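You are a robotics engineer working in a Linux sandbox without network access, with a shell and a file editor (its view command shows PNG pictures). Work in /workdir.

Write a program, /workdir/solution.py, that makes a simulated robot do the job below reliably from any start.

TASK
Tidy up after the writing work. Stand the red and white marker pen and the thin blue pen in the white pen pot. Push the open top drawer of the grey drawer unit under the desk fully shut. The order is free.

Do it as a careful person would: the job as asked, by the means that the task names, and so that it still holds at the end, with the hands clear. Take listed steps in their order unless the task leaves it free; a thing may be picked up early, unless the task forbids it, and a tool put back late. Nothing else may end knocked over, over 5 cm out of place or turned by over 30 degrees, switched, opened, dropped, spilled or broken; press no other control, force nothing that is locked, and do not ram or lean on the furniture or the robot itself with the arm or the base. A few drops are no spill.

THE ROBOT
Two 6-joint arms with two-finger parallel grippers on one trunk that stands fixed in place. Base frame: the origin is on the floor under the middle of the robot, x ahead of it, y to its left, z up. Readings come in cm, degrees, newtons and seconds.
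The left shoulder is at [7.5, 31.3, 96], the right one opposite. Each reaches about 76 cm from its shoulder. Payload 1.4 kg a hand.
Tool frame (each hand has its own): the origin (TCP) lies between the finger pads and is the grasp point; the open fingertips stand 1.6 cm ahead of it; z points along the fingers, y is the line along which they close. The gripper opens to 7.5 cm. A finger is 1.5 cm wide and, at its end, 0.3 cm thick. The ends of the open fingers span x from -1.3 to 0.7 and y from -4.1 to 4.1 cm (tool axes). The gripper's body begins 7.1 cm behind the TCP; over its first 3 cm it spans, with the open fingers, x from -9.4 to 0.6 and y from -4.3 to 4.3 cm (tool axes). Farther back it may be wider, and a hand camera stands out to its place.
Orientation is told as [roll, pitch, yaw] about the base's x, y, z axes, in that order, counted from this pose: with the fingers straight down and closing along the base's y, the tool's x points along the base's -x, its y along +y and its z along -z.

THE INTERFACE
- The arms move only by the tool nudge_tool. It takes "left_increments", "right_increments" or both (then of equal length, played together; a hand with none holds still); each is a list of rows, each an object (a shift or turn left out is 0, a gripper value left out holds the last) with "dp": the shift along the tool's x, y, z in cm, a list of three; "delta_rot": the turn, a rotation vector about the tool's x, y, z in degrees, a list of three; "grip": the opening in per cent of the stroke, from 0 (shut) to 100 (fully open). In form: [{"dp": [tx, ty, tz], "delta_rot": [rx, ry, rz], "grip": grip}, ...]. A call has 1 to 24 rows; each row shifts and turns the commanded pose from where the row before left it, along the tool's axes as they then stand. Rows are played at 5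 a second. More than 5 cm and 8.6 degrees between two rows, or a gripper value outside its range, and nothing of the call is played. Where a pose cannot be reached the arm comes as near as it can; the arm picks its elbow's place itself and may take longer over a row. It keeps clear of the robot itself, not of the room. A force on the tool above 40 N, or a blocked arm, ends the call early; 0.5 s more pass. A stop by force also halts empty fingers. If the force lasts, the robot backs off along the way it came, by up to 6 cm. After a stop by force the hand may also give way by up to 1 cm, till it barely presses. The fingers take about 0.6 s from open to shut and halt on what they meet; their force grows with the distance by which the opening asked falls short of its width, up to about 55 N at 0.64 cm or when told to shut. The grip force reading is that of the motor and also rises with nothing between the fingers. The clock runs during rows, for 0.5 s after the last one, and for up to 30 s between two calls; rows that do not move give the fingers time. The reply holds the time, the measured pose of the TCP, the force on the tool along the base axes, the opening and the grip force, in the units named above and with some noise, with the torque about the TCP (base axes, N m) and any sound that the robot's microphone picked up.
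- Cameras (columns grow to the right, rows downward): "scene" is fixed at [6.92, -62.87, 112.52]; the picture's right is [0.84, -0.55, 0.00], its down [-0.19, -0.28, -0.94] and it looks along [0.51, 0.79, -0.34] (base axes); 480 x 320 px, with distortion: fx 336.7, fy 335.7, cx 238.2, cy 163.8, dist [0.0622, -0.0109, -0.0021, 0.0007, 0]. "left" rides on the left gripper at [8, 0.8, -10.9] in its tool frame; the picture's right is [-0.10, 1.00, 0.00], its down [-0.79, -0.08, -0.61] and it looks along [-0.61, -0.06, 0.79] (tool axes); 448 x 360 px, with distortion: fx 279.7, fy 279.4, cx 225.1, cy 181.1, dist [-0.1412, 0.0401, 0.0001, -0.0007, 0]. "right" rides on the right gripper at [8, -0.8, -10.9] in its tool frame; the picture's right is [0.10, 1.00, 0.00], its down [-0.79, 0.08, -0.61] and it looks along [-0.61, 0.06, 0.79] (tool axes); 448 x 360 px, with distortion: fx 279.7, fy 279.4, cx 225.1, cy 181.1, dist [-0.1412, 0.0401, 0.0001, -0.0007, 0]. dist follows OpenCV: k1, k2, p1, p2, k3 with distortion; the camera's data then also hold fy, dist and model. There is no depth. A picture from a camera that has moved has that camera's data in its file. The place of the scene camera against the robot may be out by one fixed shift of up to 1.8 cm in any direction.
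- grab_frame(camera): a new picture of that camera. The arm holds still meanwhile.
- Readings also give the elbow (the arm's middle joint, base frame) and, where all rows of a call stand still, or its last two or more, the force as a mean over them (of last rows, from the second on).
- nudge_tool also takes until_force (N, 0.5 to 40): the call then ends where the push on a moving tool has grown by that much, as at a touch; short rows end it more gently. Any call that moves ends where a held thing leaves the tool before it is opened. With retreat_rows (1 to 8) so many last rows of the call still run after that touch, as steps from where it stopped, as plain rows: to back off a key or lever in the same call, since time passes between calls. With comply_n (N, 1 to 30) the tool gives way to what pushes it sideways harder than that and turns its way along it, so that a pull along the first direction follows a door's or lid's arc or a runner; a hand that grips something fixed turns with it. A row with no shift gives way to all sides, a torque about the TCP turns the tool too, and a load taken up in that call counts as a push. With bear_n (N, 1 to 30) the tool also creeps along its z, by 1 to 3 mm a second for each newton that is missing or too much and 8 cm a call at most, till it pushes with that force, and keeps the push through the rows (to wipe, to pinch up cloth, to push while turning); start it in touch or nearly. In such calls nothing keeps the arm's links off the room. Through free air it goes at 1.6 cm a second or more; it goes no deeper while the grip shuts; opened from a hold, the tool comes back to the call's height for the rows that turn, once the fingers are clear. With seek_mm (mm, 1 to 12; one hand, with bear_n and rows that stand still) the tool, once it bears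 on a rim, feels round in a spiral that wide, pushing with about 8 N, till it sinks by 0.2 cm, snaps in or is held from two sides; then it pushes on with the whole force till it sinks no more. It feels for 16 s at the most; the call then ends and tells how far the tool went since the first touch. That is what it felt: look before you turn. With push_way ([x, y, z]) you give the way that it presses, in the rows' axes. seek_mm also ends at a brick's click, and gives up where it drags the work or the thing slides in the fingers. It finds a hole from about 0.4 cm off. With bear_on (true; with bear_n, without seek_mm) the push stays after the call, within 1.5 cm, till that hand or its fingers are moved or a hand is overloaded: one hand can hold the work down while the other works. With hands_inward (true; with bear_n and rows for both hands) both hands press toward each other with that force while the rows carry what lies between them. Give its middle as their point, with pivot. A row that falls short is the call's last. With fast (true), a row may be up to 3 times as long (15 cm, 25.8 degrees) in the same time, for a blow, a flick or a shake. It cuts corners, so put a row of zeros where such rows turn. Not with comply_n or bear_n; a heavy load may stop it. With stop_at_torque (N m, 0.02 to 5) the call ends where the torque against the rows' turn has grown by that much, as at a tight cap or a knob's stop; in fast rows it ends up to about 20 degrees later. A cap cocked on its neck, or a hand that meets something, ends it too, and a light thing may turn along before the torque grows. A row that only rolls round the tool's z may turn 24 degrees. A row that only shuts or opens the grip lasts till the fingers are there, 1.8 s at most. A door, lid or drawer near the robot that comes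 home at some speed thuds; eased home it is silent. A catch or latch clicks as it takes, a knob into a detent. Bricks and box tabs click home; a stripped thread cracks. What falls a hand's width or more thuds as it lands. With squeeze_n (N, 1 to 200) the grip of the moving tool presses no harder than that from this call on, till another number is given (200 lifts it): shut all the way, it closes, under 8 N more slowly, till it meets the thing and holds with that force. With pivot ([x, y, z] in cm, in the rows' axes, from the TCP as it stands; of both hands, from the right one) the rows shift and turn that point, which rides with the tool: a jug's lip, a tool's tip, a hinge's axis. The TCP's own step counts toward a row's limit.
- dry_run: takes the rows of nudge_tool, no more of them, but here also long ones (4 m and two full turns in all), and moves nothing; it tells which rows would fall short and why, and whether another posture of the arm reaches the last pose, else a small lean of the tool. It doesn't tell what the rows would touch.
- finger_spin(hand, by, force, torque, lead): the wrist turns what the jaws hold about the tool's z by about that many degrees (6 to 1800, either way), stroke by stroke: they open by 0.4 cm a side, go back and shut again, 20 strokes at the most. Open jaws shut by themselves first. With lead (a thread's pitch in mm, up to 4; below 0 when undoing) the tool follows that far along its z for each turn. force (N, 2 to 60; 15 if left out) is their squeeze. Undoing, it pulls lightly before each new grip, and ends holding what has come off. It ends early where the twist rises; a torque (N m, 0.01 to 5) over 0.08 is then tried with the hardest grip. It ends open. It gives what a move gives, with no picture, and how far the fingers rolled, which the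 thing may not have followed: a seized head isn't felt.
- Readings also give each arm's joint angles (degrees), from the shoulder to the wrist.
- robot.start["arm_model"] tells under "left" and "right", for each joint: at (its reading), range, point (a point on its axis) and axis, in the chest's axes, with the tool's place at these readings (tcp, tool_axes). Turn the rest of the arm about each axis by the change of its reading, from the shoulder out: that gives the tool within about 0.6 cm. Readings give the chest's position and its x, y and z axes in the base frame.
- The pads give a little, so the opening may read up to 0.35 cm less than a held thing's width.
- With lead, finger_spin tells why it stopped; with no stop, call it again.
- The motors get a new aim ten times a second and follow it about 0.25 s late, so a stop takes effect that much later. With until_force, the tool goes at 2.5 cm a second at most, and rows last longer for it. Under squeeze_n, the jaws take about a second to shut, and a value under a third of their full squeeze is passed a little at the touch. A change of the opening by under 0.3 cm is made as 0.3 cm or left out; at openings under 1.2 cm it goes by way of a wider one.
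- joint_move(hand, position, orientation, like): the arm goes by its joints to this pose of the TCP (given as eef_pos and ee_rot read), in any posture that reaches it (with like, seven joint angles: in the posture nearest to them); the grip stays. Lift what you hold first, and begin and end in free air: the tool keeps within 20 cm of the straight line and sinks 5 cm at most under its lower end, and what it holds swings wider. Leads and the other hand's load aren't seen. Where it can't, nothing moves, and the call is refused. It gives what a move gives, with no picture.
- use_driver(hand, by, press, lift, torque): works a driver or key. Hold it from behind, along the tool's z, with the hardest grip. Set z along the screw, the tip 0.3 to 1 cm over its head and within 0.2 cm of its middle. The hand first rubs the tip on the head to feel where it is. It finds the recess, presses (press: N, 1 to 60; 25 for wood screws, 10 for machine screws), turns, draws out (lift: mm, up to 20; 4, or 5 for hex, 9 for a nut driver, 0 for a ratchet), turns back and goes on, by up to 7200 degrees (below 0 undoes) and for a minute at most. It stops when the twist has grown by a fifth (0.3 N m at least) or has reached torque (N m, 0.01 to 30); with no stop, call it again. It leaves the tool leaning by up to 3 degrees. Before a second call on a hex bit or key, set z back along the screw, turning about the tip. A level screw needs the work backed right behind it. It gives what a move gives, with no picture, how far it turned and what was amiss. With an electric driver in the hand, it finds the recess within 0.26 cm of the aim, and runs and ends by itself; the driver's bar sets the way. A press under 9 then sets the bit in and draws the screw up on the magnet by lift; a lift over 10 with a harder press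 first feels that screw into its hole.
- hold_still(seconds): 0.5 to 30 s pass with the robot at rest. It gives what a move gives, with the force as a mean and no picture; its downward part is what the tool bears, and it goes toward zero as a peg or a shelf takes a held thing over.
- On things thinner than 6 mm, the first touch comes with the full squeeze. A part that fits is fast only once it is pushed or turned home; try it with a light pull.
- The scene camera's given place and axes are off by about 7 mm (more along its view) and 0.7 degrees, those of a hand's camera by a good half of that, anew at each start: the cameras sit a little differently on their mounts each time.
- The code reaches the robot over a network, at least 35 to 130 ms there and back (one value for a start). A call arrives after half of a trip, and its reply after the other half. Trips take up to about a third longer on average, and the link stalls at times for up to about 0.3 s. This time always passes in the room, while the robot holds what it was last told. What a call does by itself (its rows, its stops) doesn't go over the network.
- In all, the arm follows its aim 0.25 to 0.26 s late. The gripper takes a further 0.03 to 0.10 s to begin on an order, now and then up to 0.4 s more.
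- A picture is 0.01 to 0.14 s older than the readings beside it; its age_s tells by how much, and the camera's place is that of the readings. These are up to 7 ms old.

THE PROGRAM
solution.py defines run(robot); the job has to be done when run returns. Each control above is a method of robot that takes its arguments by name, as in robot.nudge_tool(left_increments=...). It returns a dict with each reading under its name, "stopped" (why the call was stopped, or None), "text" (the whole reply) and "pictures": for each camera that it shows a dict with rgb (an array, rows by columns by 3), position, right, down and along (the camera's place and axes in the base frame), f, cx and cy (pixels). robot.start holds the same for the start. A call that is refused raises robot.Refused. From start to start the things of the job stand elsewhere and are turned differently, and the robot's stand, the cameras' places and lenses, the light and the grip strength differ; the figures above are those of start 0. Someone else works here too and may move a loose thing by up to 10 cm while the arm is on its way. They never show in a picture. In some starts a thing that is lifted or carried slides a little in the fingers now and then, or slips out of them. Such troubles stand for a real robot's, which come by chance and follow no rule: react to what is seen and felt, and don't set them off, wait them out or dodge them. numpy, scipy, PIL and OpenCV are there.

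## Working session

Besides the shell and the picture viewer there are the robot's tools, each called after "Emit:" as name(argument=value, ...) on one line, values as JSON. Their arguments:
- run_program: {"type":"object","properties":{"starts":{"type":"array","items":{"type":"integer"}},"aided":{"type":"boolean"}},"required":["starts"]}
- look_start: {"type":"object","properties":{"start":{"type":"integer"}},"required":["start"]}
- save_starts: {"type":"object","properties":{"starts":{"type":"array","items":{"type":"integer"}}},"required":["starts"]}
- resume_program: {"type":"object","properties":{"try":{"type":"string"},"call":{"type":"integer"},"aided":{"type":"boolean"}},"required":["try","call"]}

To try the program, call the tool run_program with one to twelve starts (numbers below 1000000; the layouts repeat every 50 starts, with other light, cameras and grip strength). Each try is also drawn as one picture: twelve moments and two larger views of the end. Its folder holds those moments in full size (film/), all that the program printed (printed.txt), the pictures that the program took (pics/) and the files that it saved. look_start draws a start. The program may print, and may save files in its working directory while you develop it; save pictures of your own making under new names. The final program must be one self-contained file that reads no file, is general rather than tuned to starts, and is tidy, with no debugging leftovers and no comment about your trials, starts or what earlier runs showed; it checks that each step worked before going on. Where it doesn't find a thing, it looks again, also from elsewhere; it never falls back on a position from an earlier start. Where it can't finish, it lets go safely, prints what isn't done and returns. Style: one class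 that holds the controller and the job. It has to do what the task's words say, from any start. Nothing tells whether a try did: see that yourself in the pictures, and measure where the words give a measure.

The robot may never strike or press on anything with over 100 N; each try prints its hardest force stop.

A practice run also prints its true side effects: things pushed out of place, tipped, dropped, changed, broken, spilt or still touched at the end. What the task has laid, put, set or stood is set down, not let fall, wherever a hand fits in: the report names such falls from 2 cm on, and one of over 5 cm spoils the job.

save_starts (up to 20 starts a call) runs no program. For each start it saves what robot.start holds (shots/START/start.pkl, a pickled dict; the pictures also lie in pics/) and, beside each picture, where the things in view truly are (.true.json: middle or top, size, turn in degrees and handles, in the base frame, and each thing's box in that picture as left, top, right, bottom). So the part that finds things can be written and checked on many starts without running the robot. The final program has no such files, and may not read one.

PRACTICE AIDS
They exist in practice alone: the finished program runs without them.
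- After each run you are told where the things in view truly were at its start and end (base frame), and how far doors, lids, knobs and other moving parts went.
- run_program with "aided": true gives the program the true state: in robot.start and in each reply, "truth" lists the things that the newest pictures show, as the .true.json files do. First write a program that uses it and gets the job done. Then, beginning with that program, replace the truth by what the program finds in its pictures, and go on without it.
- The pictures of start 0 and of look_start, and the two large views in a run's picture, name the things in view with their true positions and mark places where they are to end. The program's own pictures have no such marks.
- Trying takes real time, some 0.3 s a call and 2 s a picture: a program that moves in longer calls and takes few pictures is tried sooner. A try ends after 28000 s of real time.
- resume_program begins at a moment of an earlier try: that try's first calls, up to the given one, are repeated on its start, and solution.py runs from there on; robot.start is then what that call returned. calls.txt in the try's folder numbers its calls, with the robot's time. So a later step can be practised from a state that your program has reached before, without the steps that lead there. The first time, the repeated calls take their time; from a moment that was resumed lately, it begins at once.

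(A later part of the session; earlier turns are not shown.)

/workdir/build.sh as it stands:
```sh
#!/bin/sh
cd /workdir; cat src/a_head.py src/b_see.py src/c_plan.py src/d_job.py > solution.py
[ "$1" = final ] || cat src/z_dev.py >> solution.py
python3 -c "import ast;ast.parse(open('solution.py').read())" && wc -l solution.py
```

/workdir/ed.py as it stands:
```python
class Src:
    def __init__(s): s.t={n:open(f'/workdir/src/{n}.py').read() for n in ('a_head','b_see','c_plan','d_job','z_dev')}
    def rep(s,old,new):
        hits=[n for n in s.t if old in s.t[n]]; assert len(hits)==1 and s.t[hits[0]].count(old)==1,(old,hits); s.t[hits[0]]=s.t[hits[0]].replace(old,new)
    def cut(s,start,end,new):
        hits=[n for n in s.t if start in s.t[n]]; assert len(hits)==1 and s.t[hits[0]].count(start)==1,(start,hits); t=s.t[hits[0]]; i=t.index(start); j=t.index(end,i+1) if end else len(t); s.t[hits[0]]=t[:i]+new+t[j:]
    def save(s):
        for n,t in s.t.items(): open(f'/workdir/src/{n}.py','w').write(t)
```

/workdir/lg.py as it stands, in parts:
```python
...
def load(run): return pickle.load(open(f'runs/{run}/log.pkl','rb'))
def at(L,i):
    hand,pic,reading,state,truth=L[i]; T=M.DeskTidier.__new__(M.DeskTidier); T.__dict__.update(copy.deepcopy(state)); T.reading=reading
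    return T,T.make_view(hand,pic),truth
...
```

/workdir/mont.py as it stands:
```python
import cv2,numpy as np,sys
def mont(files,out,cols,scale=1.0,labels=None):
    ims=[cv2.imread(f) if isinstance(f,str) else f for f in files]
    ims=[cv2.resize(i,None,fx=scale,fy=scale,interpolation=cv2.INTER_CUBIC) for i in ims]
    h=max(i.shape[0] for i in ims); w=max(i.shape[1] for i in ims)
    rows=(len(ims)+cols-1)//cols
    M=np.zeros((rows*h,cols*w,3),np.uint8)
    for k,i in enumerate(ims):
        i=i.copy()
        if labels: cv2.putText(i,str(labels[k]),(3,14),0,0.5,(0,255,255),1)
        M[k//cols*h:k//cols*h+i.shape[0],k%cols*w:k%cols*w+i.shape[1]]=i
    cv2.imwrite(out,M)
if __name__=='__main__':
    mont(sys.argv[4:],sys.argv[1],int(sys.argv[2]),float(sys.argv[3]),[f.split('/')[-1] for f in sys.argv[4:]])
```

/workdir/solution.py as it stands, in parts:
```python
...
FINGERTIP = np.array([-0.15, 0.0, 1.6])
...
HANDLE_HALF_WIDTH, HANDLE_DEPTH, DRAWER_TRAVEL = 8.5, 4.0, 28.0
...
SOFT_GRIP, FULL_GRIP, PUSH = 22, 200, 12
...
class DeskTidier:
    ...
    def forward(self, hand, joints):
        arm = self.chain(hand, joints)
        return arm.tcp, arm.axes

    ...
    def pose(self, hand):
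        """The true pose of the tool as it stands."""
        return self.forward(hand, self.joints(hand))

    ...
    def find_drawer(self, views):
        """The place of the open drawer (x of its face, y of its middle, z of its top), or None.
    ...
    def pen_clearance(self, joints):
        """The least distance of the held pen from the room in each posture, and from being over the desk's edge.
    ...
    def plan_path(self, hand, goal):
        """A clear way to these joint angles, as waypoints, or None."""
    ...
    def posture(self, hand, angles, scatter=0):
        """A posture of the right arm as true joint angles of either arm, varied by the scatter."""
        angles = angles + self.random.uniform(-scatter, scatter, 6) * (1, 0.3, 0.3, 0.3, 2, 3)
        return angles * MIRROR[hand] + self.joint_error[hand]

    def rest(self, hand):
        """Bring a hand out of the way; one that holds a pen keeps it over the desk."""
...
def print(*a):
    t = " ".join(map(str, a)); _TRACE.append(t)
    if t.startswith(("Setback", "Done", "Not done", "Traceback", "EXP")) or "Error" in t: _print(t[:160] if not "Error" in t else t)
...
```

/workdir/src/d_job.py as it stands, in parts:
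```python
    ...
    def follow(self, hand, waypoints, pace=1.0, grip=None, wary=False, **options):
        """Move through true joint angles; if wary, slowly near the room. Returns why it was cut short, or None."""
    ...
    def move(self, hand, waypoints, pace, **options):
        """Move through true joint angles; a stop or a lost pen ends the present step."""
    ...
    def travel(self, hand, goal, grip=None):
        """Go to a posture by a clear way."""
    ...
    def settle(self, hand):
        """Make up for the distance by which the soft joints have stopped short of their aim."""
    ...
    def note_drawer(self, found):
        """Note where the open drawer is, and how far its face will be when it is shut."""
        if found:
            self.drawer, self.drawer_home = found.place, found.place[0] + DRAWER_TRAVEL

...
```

```bash
cd /workdir && python3 - <<'E'
from ed import Src
S=Src()
S.rep("HANDLE_HALF_WIDTH, HANDLE_DEPTH, DRAWER_TRAVEL = 8.5, 4.0, 28.0","HANDLE_HALF_WIDTH, HANDLE_DEPTH, DRAWER_RECESS = 8.5, 4.0, 14.9")
S.rep('''        self.drawer_home = None
''','')
S.rep("(lead + self.drawer_home - self.drawer[0] + beyond)","(lead + max(self.edge + DRAWER_RECESS - self.drawer[0], 0) + beyond)")
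S.cut('''    def note_drawer(self, found):''','''    def search_drawer''','')
S.rep('''        self.note_drawer(drawer)
''','''        self.drawer = drawer and drawer.place
''')
S.rep('''        self.note_drawer(self.find_drawer(views))
''','''        found = self.find_drawer(views)
        self.drawer = found and found.place
''')
S.cut('''        hand, postures = plan
        stations''','''        self.move(hand, postures[stations <= max''','''        hand, postures = plan
        postures, home = np.vstack([postures, 2 * postures[-1] - postures[-2]]), self.edge + DRAWER_RECESS
        stations = self.forward(hand, postures)[0][:, 0]
        self.travel(hand, postures[0], grip=0)
        self.settle(hand)
        for force in (PUSH + 5, PUSH + 10):
            nearly = postures[(stations > self.pose(hand)[0][0] + 1) & (stations < home - 3)]
            if not len(nearly) or not self.follow(hand, nearly, 0.25, until_force=force):
                break
        reached, stalls = self.pose(hand)[0][0], 0
        for _ in range(10):
            stopped = self.follow(hand, postures[stations > min(reached + 1, stations[-2])], 0.07,
                                  until_force=PUSH + 6 * stalls)
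            stalls = stalls + 1 if self.pose(hand)[0][0] < reached + 0.4 else 0
            reached = max(reached, self.pose(hand)[0][0])
            if stalls == 2:
                break
        tcp, axes = self.pose(hand)
        self.drawer[0] = (tcp + axes @ FINGERTIP)[0]
        self.drawer_shut = stalls == 2 and (stopped or reached < stations[-2] - 1) and self.drawer[0] > home - 3
''')
S.save()
E
./build.sh; awk 'length>120{print FILENAME":"FNR": "length}' src/[a-d]*.py; grep -n "drawer_home\|DRAWER_TRAVEL" solution.py; sed -n '/def shut_drawer/,/def rake_in/p' src/d_job.py
```

```text
1624 solution.py
    def shut_drawer(self):
        """Push the drawer's face with shut fingers until it goes no farther, and see that it has gone in."""
        plan = self.plan_push()
        if plan is None:
            raise RuntimeError("the drawer is out of reach")
        hand, postures = plan
        postures, home = np.vstack([postures, 2 * postures[-1] - postures[-2]]), self.edge + DRAWER_RECESS
        stations = self.forward(hand, postures)[0][:, 0]
        self.travel(hand, postures[0], grip=0)
        self.settle(hand)
        for force in (PUSH + 5, PUSH + 10):
            nearly = postures[(stations > self.pose(hand)[0][0] + 1) & (stations < home - 3)]
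            if not len(nearly) or not self.follow(hand, nearly, 0.25, until_force=force):
                break
        reached, stalls = self.pose(hand)[0][0], 0
        for _ in range(10):
            stopped = self.follow(hand, postures[stations > min(reached + 1, stations[-2])], 0.07,
                                  until_force=PUSH + 6 * stalls)
            stalls = stalls + 1 if self.pose(hand)[0][0] < reached + 0.4 else 0
            reached = max(reached, self.pose(hand)[0][0])
            if stalls == 2:
                break
        tcp, axes = self.pose(hand)
        self.drawer[0] = (tcp + axes @ FINGERTIP)[0]
        self.drawer_shut = stalls == 2 and (stopped or reached < stations[-2] - 1) and self.drawer[0] > home - 3
        self.move(hand, postures[stations <= max(reached - 2, stations[0])][::-1][:8], 0.6)
        self.travel(hand, self.posture(hand, DRAWER_VIEW))
        still_open = self.find_drawer([self.look(hand)])
        if still_open and np.abs(still_open.place - self.drawer)[1:].max() < 3 and still_open.place[0] < self.edge:
            self.drawer, self.drawer_shut = still_open.place, False
        self.rest(hand)

    def rake_in(self, name, hand, way, axes):
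```

Emit:
run_program(starts=[97,147,243,115,137,124], aided=true)

```text
start 97: the program ran to its end; ended at 426 s after 195 calls; force stops 0; side effects: none; picture: runs/029_start97/film.png
truly, at the start (base frame, cm): marker pen middle [73.0, 17.9, 76.9], turned -44.0 degrees; pen pot middle [63.7, -9.3, 80.9], turned -153.0 degrees; pen middle [76.0, -23.5, 76.5], turned -99.0 degrees; top drawer unit drawer middle [61.3, -11.0, 50.3], slid to 28.0 (shut 0.0, open 45.5)
truly, at the end (base frame, cm): marker pen middle [65.5, -9.5, 83.0], turned -171.0 degrees; pen pot middle [63.7, -9.3, 80.9], turned -153.0 degrees; pen middle [63.9, -8.7, 83.5], turned -71.0 degrees; top drawer unit drawer middle [89.3, -11.0, 50.3], slid to -0.0 (shut 0.0, open 45.5)
truly, parts that move: top drawer unit drawer slides from 0 (shut) to 455 (open) mm: 280 at the start, -0 to 280 on the way, -0 at the end; middle drawer unit drawer slides from 0 (shut) to 455 (open) mm: 0 at the start, 0 to 0 on the way, 0 at the end; cd case lid turns from 0 (shut) to 175 (open) degrees: -0 at the start, -0 to -0 on the way, -0 at the end; cd case lid turns from 0 (shut) to 175 (open) degrees: -0 at the start, -0 to -0 on the way, -0 at the end; cd stop button slides from 0 (shut) to 2 (open) mm: -0 at the start, -0 to -0 on the way, -0 at the end; cd play button slides from 0 (shut) to 2 (open) mm: -0 at the start, -0 to -0 on the way, -0 at the end; cd case lid turns from 0 (shut) to 175 (open) degrees: -0 at the start, -0 to -0 on the way, -0 at the end
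Done: both pens stand in the pot, the drawer is shut.

start 147: the program ran to its end; ended at 1090 s after 459 calls; force stops 0; side effects: none; picture: runs/029_start147/film.png
truly, at the start (base frame, cm): marker pen middle [73.0, 17.9, 76.9], turned -44.0 degrees; pen pot middle [63.7, -9.3, 80.9], turned -153.0 degrees; pen middle [76.0, -23.5, 76.5], turned -99.0 degrees; top drawer unit drawer middle [61.3, -11.0, 50.3], slid to 28.0 (shut 0.0, open 45.5)
truly, at the end (base frame, cm): marker pen middle [64.1, -9.4, 82.5], turned -54.0 degrees; pen pot middle [63.7, -9.0, 80.9], turned -154.0 degrees; pen middle [62.9, -10.0, 82.4], turned 119.0 degrees; top drawer unit drawer middle [89.3, -11.0, 50.3], slid to -0.0 (shut 0.0, open 45.5)
truly, parts that move: top drawer unit drawer slides from 0 (shut) to 455 (open) mm: 280 at the start, -0 to 280 on the way, -0 at the end; middle drawer unit drawer slides from 0 (shut) to 455 (open) mm: 0 at the start, 0 to 0 on the way, 0 at the end; cd case lid turns from 0 (shut) to 175 (open) degrees: -0 at the start, -0 to -0 on the way, -0 at the end; cd case lid turns from 0 (shut) to 175 (open) degrees: -0 at the start, -0 to -0 on the way, -0 at the end; cd stop button slides from 0 (shut) to 2 (open) mm: -0 at the start, -0 to -0 on the way, -0 at the end; cd play button slides from 0 (shut) to 2 (open) mm: -0 at the start, -0 to -0 on the way, -0 at the end; cd case lid turns from 0 (shut) to 175 (open) degrees: -0 at the start, -0 to -0 on the way, -0 at the end
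Setback: the marker has left the fingers.
Setback: the marker has left the fingers.
Setback: the fingers missed the marker.
Setback: the marker has left the fingers.
Done: both pens stand in the pot, the drawer is shut.

start 243: the program ran to its end; ended at 277 s after 126 calls; force stops 0; side effects: none; picture: runs/029_start243/film.png
truly, at the start (base frame, cm): marker pen middle [68.4, 1.8, 76.9], turned -154.0 degrees; pen pot middle [67.2, -12.7, 80.9], turned 119.0 degrees; pen middle [57.3, -22.5, 76.5], turned -61.0 degrees; top drawer unit drawer middle [56.8, -15.7, 50.3], slid to 28.0 (shut 0.0, open 45.5); water bottle middle [62.9, -51.6, 86.6], turned -135.0 degrees; lid middle [62.9, -51.6, 97.0], turned -135.0 degrees; mug middle [79.9, -30.4, 80.7], turned -115.0 degrees; eraser middle [54.6, -27.6, 49.6], turned -154.0 degrees; headphones middle [57.3, -70.0, 79.7], turned -135.0 degrees; bench video light middle [1.0, -49.9, 99.7], turned -81.0 degrees
truly, at the end (base frame, cm): marker pen middle [67.1, -14.0, 82.9], turned -103.0 degrees; pen pot middle [67.3, -12.7, 80.9], turned 119.0 degrees; pen middle [65.1, -11.2, 83.4], turned -54.0 degrees; top drawer unit drawer middle [76.6, -35.5, 50.3], slid to -0.0 (shut 0.0, open 45.5); lid middle [62.9, -51.6, 97.0], turned -135.0 degrees; water bottle middle [62.9, -51.6, 86.6], turned -135.0 degrees
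truly, parts that move: top drawer unit drawer slides from 0 (shut) to 455 (open) mm: 280 at the start, -0 to 280 on the way, -0 at the end; middle drawer unit drawer slides from 0 (shut) to 455 (open) mm: 0 at the start, 0 to 0 on the way, 0 at the end; cd case lid turns from 0 (shut) to 175 (open) degrees: -0 at the start, -0 to -0 on the way, -0 at the end
Done: both pens stand in the pot, the drawer is shut.

start 115: the program ran to its end; ended at 524 s after 237 calls; force stops 0; side effects: none; picture: runs/029_start115/film.png
truly, at the start (base frame, cm): marker pen middle [63.7, 24.8, 76.9], turned -115.0 degrees; pen pot middle [69.2, 6.1, 80.9], turned 115.0 degrees; pen middle [66.9, -8.2, 76.5], turned 59.0 degrees; top drawer unit drawer middle [56.3, 4.0, 50.3], slid to 28.0 (shut 0.0, open 45.5); bench video light middle [41.0, -59.6, 99.7], turned -36.0 degrees; memory stick cap middle [78.9, 25.3, 76.5], turned -85.0 degrees; memory stick cap middle [78.9, 20.8, 76.5], turned -85.0 degrees; memory stick middle [81.2, 25.5, 76.5], turned -85.0 degrees; memory stick middle [81.2, 21.0, 76.5], turned -85.0 degrees
truly, at the end (base frame, cm): marker pen middle [68.8, 4.9, 83.1], turned -120.0 degrees; pen pot middle [69.2, 6.1, 80.9], turned 115.0 degrees; pen middle [69.8, 6.7, 82.2], turned 18.0 degrees; top drawer unit drawer middle [84.3, 4.0, 50.3], slid to -0.0 (shut 0.0, open 45.5); bench video light middle [41.0, -59.6, 99.7], turned -36.0 degrees
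truly, parts that move: top drawer unit drawer slides from 0 (shut) to 455 (open) mm: 280 at the start, -0 to 280 on the way, -0 at the end; middle drawer unit drawer slides from 0 (shut) to 455 (open) mm: 0 at the start, 0 to 0 on the way, 0 at the end; cd case lid turns from 0 (shut) to 175 (open) degrees: -0 at the start, -0 to -0 on the way, -0 at the end; cd case lid turns from 0 (shut) to 175 (open) degrees: -0 at the start, -0 to -0 on the way, -0 at the end; cd case lid turns from 0 (shut) to 175 (open) degrees: -0 at the start, -0 to -0 on the way, -0 at the end; cd stop button slides from 0 (shut) to 2 (open) mm: -0 at the start, -0 to -0 on the way, -0 at the end; cd case lid turns from 0 (shut) to 175 (open) degrees: -0 at the start, -0 to -0 on the way, -0 at the end
Setback: the marker is no longer between the fingers.
Setback: the marker has left the fingers.
Done: both pens stand in the pot, the drawer is shut.

start 137: the program ran to its end; ended at 262 s after 118 calls; force stops 0; side effects: none; picture: runs/029_start137/film.png
truly, at the start (base frame, cm): marker pen middle [45.3, 29.4, 76.9], turned 54.0 degrees; pen pot middle [52.5, 10.4, 80.9], turned 36.0 degrees; pen middle [52.3, -17.0, 76.5], turned -151.0 degrees; top drawer unit drawer middle [46.3, -1.0, 50.3], slid to 28.0 (shut 0.0, open 45.5); memory stick cap middle [68.9, 20.3, 76.5], turned -85.0 degrees; memory stick cap middle [68.9, 15.8, 76.5], turned -85.0 degrees; memory stick middle [71.2, 20.5, 76.5], turned -85.0 degrees; bench video light middle [31.0, -64.6, 99.7], turned -36.0 degrees; water bottle middle [76.0, -22.0, 86.6], turned -90.0 degrees; memory stick middle [71.2, 16.0, 76.5], turned -85.0 degrees; lid middle [76.0, -22.0, 97.0], turned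 -90.0 degrees; cd case middle [77.0, 32.0, 76.5], turned -91.0 degrees; cd case lid middle [77.7, 32.0, 76.9], turned to -0.0 degrees (shut 0.0, open 175.0); mug middle [73.0, 5.0, 80.7], turned -70.0 degrees; cd case middle [73.5, 53.0, 76.5], turned -87.0 degrees; cd case lid middle [74.2, 53.0, 76.9], turned to -0.0 degrees (shut 0.0, open 175.0)
truly, at the end (base frame, cm): marker pen middle [54.2, 10.2, 83.0], turned -7.0 degrees; pen pot middle [52.6, 10.4, 80.9], turned 36.0 degrees; pen middle [50.0, 10.3, 83.2], turned -139.0 degrees; lid middle [76.0, -22.0, 97.0], turned -90.0 degrees; memory stick cap middle [68.9, 20.3, 76.5], turned -85.0 degrees; memory stick cap middle [68.9, 15.8, 76.5], turned -85.0 degrees; water bottle middle [76.0, -22.0, 86.6], turned -90.0 degrees; memory stick middle [71.2, 20.5, 76.5], turned -85.0 degrees; bench video light middle [31.0, -64.6, 99.7], turned -36.0 degrees; memory stick middle [71.2, 16.0, 76.5], turned -85.0 degrees
truly, parts that move: top drawer unit drawer slides from 0 (shut) to 455 (open) mm: 280 at the start, -0 to 280 on the way, -0 at the end; cd case lid turns from 0 (shut) to 175 (open) degrees: -0 at the start, -0 to -0 on the way, -0 at the end; cd case lid turns from 0 (shut) to 175 (open) degrees: -0 at the start, -0 to -0 on the way, -0 at the end; middle drawer unit drawer slides from 0 (shut) to 455 (open) mm: 0 at the start, 0 to 0 on the way, 0 at the end; cd case lid turns from 0 (shut) to 175 (open) degrees: -0 at the start, -0 to -0 on the way, -0 at the end; cd stop button slides from 0 (shut) to 2 (open) mm: -0 at the start, -0 to -0 on the way, -0 at the end
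Done: both pens stand in the pot, the drawer is shut.

start 124: the program ran to its end; ended at 296 s after 143 calls; force stops 0; side effects: none; picture: runs/029_start124/film.png
truly, at the start (base frame, cm): marker pen middle [67.8, 21.5, 76.9], turned 70.0 degrees; pen pot middle [51.5, 7.3, 80.9], turned 51.0 degrees; pen middle [62.0, -8.7, 76.5], turned 92.0 degrees; top drawer unit drawer middle [51.3, 4.0, 50.3], slid to 28.0 (shut 0.0, open 45.5); bench video light middle [36.0, -59.6, 99.7], turned -36.0 degrees; memory stick cap middle [73.9, 25.3, 76.5], turned -85.0 degrees; memory stick cap middle [73.9, 20.8, 76.5], turned -85.0 degrees; memory stick middle [76.2, 25.5, 76.5], turned -85.0 degrees; memory stick middle [76.2, 21.0, 76.5], turned -85.0 degrees; mug middle [78.0, 10.0, 80.7], turned -70.0 degrees; water bottle middle [81.0, -17.0, 86.6], turned -90.0 degrees; cd case middle [82.0, 37.0, 76.5], turned -91.0 degrees; lid middle [81.0, -17.0, 97.0], turned -90.0 degrees
truly, at the end (base frame, cm): marker pen middle [53.0, 7.0, 82.8], turned -179.0 degrees; pen pot middle [51.5, 7.3, 80.9], turned 51.0 degrees; pen middle [51.2, 8.5, 82.4], turned -4.0 degrees; top drawer unit drawer middle [79.3, 4.0, 50.3], slid to -0.0 (shut 0.0, open 45.5); memory stick cap middle [73.9, 25.3, 76.5], turned -85.0 degrees; memory stick cap middle [73.9, 20.8, 76.5], turned -85.0 degrees
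truly, parts that move: top drawer unit drawer slides from 0 (shut) to 455 (open) mm: 280 at the start, -0 to 280 on the way, -0 at the end; middle drawer unit drawer slides from 0 (shut) to 455 (open) mm: 0 at the start, 0 to 0 on the way, 0 at the end; cd case lid turns from 0 (shut) to 175 (open) degrees: -0 at the start, -0 to -0 on the way, -0 at the end; cd stop button slides from 0 (shut) to 2 (open) mm: -0 at the start, -0 to -0 on the way, -0 at the end; cd case lid turns from 0 (shut) to 175 (open) degrees: -0 at the start, -0 to -0 on the way, -0 at the end; cd play button slides from 0 (shut) to 2 (open) mm: -0 at the start, -0 to -0 on the way, -0 at the end; cd case lid turns from 0 (shut) to 175 (open) degrees: -0 at the start, -0 to -0 on the way, -0 at the end; cd case lid turns from 0 (shut) to 175 (open) degrees: -0 at the start, -0 to -0 on the way, -0 at the end
Setback: the marker is no longer between the fingers.
Setback: the marker is no longer between the fingers.
Done: both pens stand in the pot, the drawer is shut.
```

```bash
cd /workdir && grep ">> \|plan_grip\|plan_relay\|Setback\|track_lying\|insertion cost\|send left\|measure_held" runs/029_start147/trace.txt | sed 's/stopped in row//; s/the held thing left the tool.*tcp/LEFT tcp/; s/off \[0. 0. 0.\].*//' | cut -c1-150; grep -h "until_force" runs/029_start97/trace.txt runs/029_start243/trace.txt | sed 's/stopped in row.*tcp/STOP tcp/' | cut -c1-90
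```

```text
[42] >> shut_drawer ()
[127] >> pick_up (marker)
   plan_grip: (left,[-1.  -1.  40.   5.4  0. ],1.18)
   track_lying: [ 71.9  18.1  75.9 315.8] TRUE [73.0, 17.9, 76.9] -44.0
   plan_relay: {cost=3.61 place=[ 61.5  29.5  75.9 285. ] grip=[-1.  -1.  40.   8.1  0. ]}
[149] >> lay_down ()
[170] >> let_go ()
[175] >> pick_up (marker)
   plan_grip: (left,[ -1.    1.  -10.   10.8   0. ],0.64)
   track_lying: [ 61.8  29.6  75.9 283.9] TRUE [62.5, 29.6, 76.9] -75.0
[203] >> stand_in_pot ()
   insertion cost 1.8 short 0.0 up [13.8 -0.  55.3] joints [-42.7  62.4  47.9 -14.9  43.1  -3.8]
   send left 30 rows {} ->  24 (left hand): LEFT tcp [ 68.5  -0.4 101.5] 
Setback: the marker has left the fingers.
[218] >> search ()
[255] >> pick_up (marker)
   plan_grip: (left,[  1.    1.   10.  -43.2   0. ],11.44)
   track_lying: [ 76.2   6.6  75.9 223.2] TRUE [77.0, 6.9, 76.9] -137.0
[284] >> stand_in_pot ()
   insertion cost 2.3 short 0.0 up [-0. -0. 57.] joints [-27.3  50.9  63.  -12.1 -31.7   6.2]
   send left 31 rows {} ->  7 (left hand): LEFT tcp [62.4 -9.  98.4] 
Setback: the marker has left the fingers.
[295] >> search ()
[360] >> inspect_pot ()
[374] >> pick_up (blue pen)
   plan_grip: (right,[  1.  -1.  45. -28. -20.],13.84)
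[374] >> rake_in (blue pen,right)
[422] >> search ()
[490] >> pick_up (marker)
   plan_grip: (right,[  1.    1.   10.   21.6 -10. ],4.52)
   track_lying: [ 72.1 -29.6  75.9 122. ] TRUE [72.7, -29.4, 76.8] 122.0
[503] >> pick_up (blue pen)
   plan_grip: (left,[ -1.   1. -10. -32.   0.],inf)
[503] >> rake_in (blue pen,right)
[538] >> search ()
[604] >> pick_up (blue pen)
   plan_grip: (right,[ -1.   1. -10.  28.   0.],10.05)
[604] >> rake_in (blue pen,right)
[648] >> search ()
[685] >> pick_up (blue pen)
   plan_grip: (right,[-1. -1. 35.  4.  0.],1.34)
   track_lying: [ 61.3 -24.3  75.9 134.2] TRUE [65.0, -26.7, 76.4] -46.0
[695] >> pick_up (marker)
   plan_grip: (right,[  1.    1.   20.   21.6 -10. ],5.94)
[695] >> rake_in (marker,right)
[745] >> search ()
[783] >> pick_up (marker)
   plan_grip: (right,[ -1.    1.  -10.  -37.8 -10. ],8.87)
   track_lying: [ 66.2 -33.1  75.9 130.8] TRUE [66.9, -32.5, 76.8] 131.0
Setback: the fingers missed the marker.
[815] >> search ()
[851] >> pick_up (marker)
   plan_grip: (right,[ 1. -1. 25. 27.  0.],9.03)
   track_lying: [ 66.7 -32.8  75.9 133.4] TRUE [67.5, -32.1, 76.9] 134.0
[880] >> stand_in_pot ()
   insertion cost 4.5 short 1.4 up [ -6.9 -11.9  55.3] joints [ 36.1  61.5  36.8  61.3 -59.  -98.3]
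   measure_held: True dtip [0.3 0.  2.8] swing 8 middle [ 63.  -11.7  93.8] up [-12.8  -6.2  55.2] TRUE [63.6, -10.8, 95.1] -121.0
Setback: the marker has left the fingers.
[913] >> search ()
[983] >> inspect_pot ()
[996] >> pick_up (blue pen)
   plan_grip: (right,[ 1. -1. 35.  4.  0.],0.89)
   track_lying: [ 64.5 -27.2  75.9 305. ] TRUE [65.2, -26.5, 76.4] -54.0
[1006] >> pick_up (blue pen)
   plan_grip: (right,[-1. -1. 35.  4.  0.],0.80)
   track_lying: [ 64.5 -27.4  75.9 304.9] TRUE [65.2, -26.5, 76.4] -54.0
[1026] >> stand_in_pot ()
   insertion cost 2.2 short 0.0 up [ 0.  -6.9 56.6] joints [  36.1   53.2   44.4   60.8  -47.1 -111.4]
   measure_held: True dtip [0.  0.  0.6] swing 1 middle [ 60.7 -10.3  94.9] up [-0.9 -6.7 56.6] TRUE [61.4, -10.0, 95.5] 89.0
[1063] >> let_go ()
[1074] >> inspect_pot ()
   send right 56 rows {'until_force': 17} -> STOP tcp [ 39.  -27.6  54. ] off [0. 0. 0.] F
   send right 49 rows {'until_force': 22} -> None tcp [ 62.5 -28.3  52.9] off [-0.8 -0.3 -
   send right 115 rows {'until_force': 12} -> STOP tcp [ 66.5 -28.2  53.6] off [0. 0. 0.] 
   send right 77 rows {'until_force': 12} -> STOP tcp [ 66.5 -28.2  53.5] off [0. 0. 0.] F
   send right 77 rows {'until_force': 18} -> STOP tcp [ 66.5 -28.1  53.5] off [0. 0. 0.] F
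   send right 60 rows {'until_force': 17} -> None tcp [53.5 14.7 53.6] off [-0.9 -0.5 -0.6
   send right 74 rows {'until_force': 12} -> STOP tcp [57.2 14.8 53.7] off [0. 0. 0.] F [0
   send right 39 rows {'until_force': 12} -> STOP tcp [57.2 14.8 53.7] off [0. 0. 0.] F [0
   send right 39 rows {'until_force': 18} -> STOP tcp [57.2 14.6 53.7] off [0. 0. 0.] F [0
```

```bash
cd /workdir && python3 - <<'E'
from lg import *
for run in ('029_start147','029_start243','029_start137'):
    L=load(run); i=[k for k,l in enumerate(L) if l[3]['held']][0]
    T,v,_=at(L,i); T.pot,T.pot_was,T.standing=None,T.pot,{}
    got=[]; T.travel=lambda h,g,grip=None: got.append((h,T.forward(h,g)[0],T.plan_path(h,g) is not None))
    for h in M.HANDS: T.rest(h)
    print(run,T.held.hand,'edge',round(T.edge,1),[round(float(T.pen_clearance(T.posture(T.held.hand,a))),1) for a in M.RESTS_OVER_DESK],got)
E
./build.sh final; cp solution.py final_v3.py; awk 'length>120' solution.py | wc -l; grep -c "pickle\|truth\|open(" solution.py; head -8 solution.py
```

```text
029_start147 right edge 53.0 [1.8, 6.1, 6.4] [('left', array([36.37, 29.96, 99.38]), True), ('right', array([ 49.86, -30.36,  98.48]), True)]
029_start243 right edge 44.2 [4.3, 2.7, -1.1] [('left', array([  5.58,  48.09, 100.59]), True), ('right', array([57.51, 14.5 , 98.34]), True)]
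029_start137 left edge 39.8 [4.8, 4.8, 2.1] [('left', array([51.89, 30.01, 98.93]), True), ('right', array([ 37.82, -30.55, 100.01]), True)]
1543 solution.py
0
0
"""Stand the marker and the blue pen in the pen pot and shut the drawer under the desk.

The hands first look the desk over from a few poses. Those pictures calibrate both arms and
give the places of the things. Each pen is then taken near one end, with a grip chosen so that
the same hand can turn it upright over the pot; a pen that lies badly for that is first laid
down in a better place. The free hand watches. Lengths are in cm and angles in degrees. Places
are told in the robot's base frame, turned about the upright so that x runs square into the desk.
"""
```

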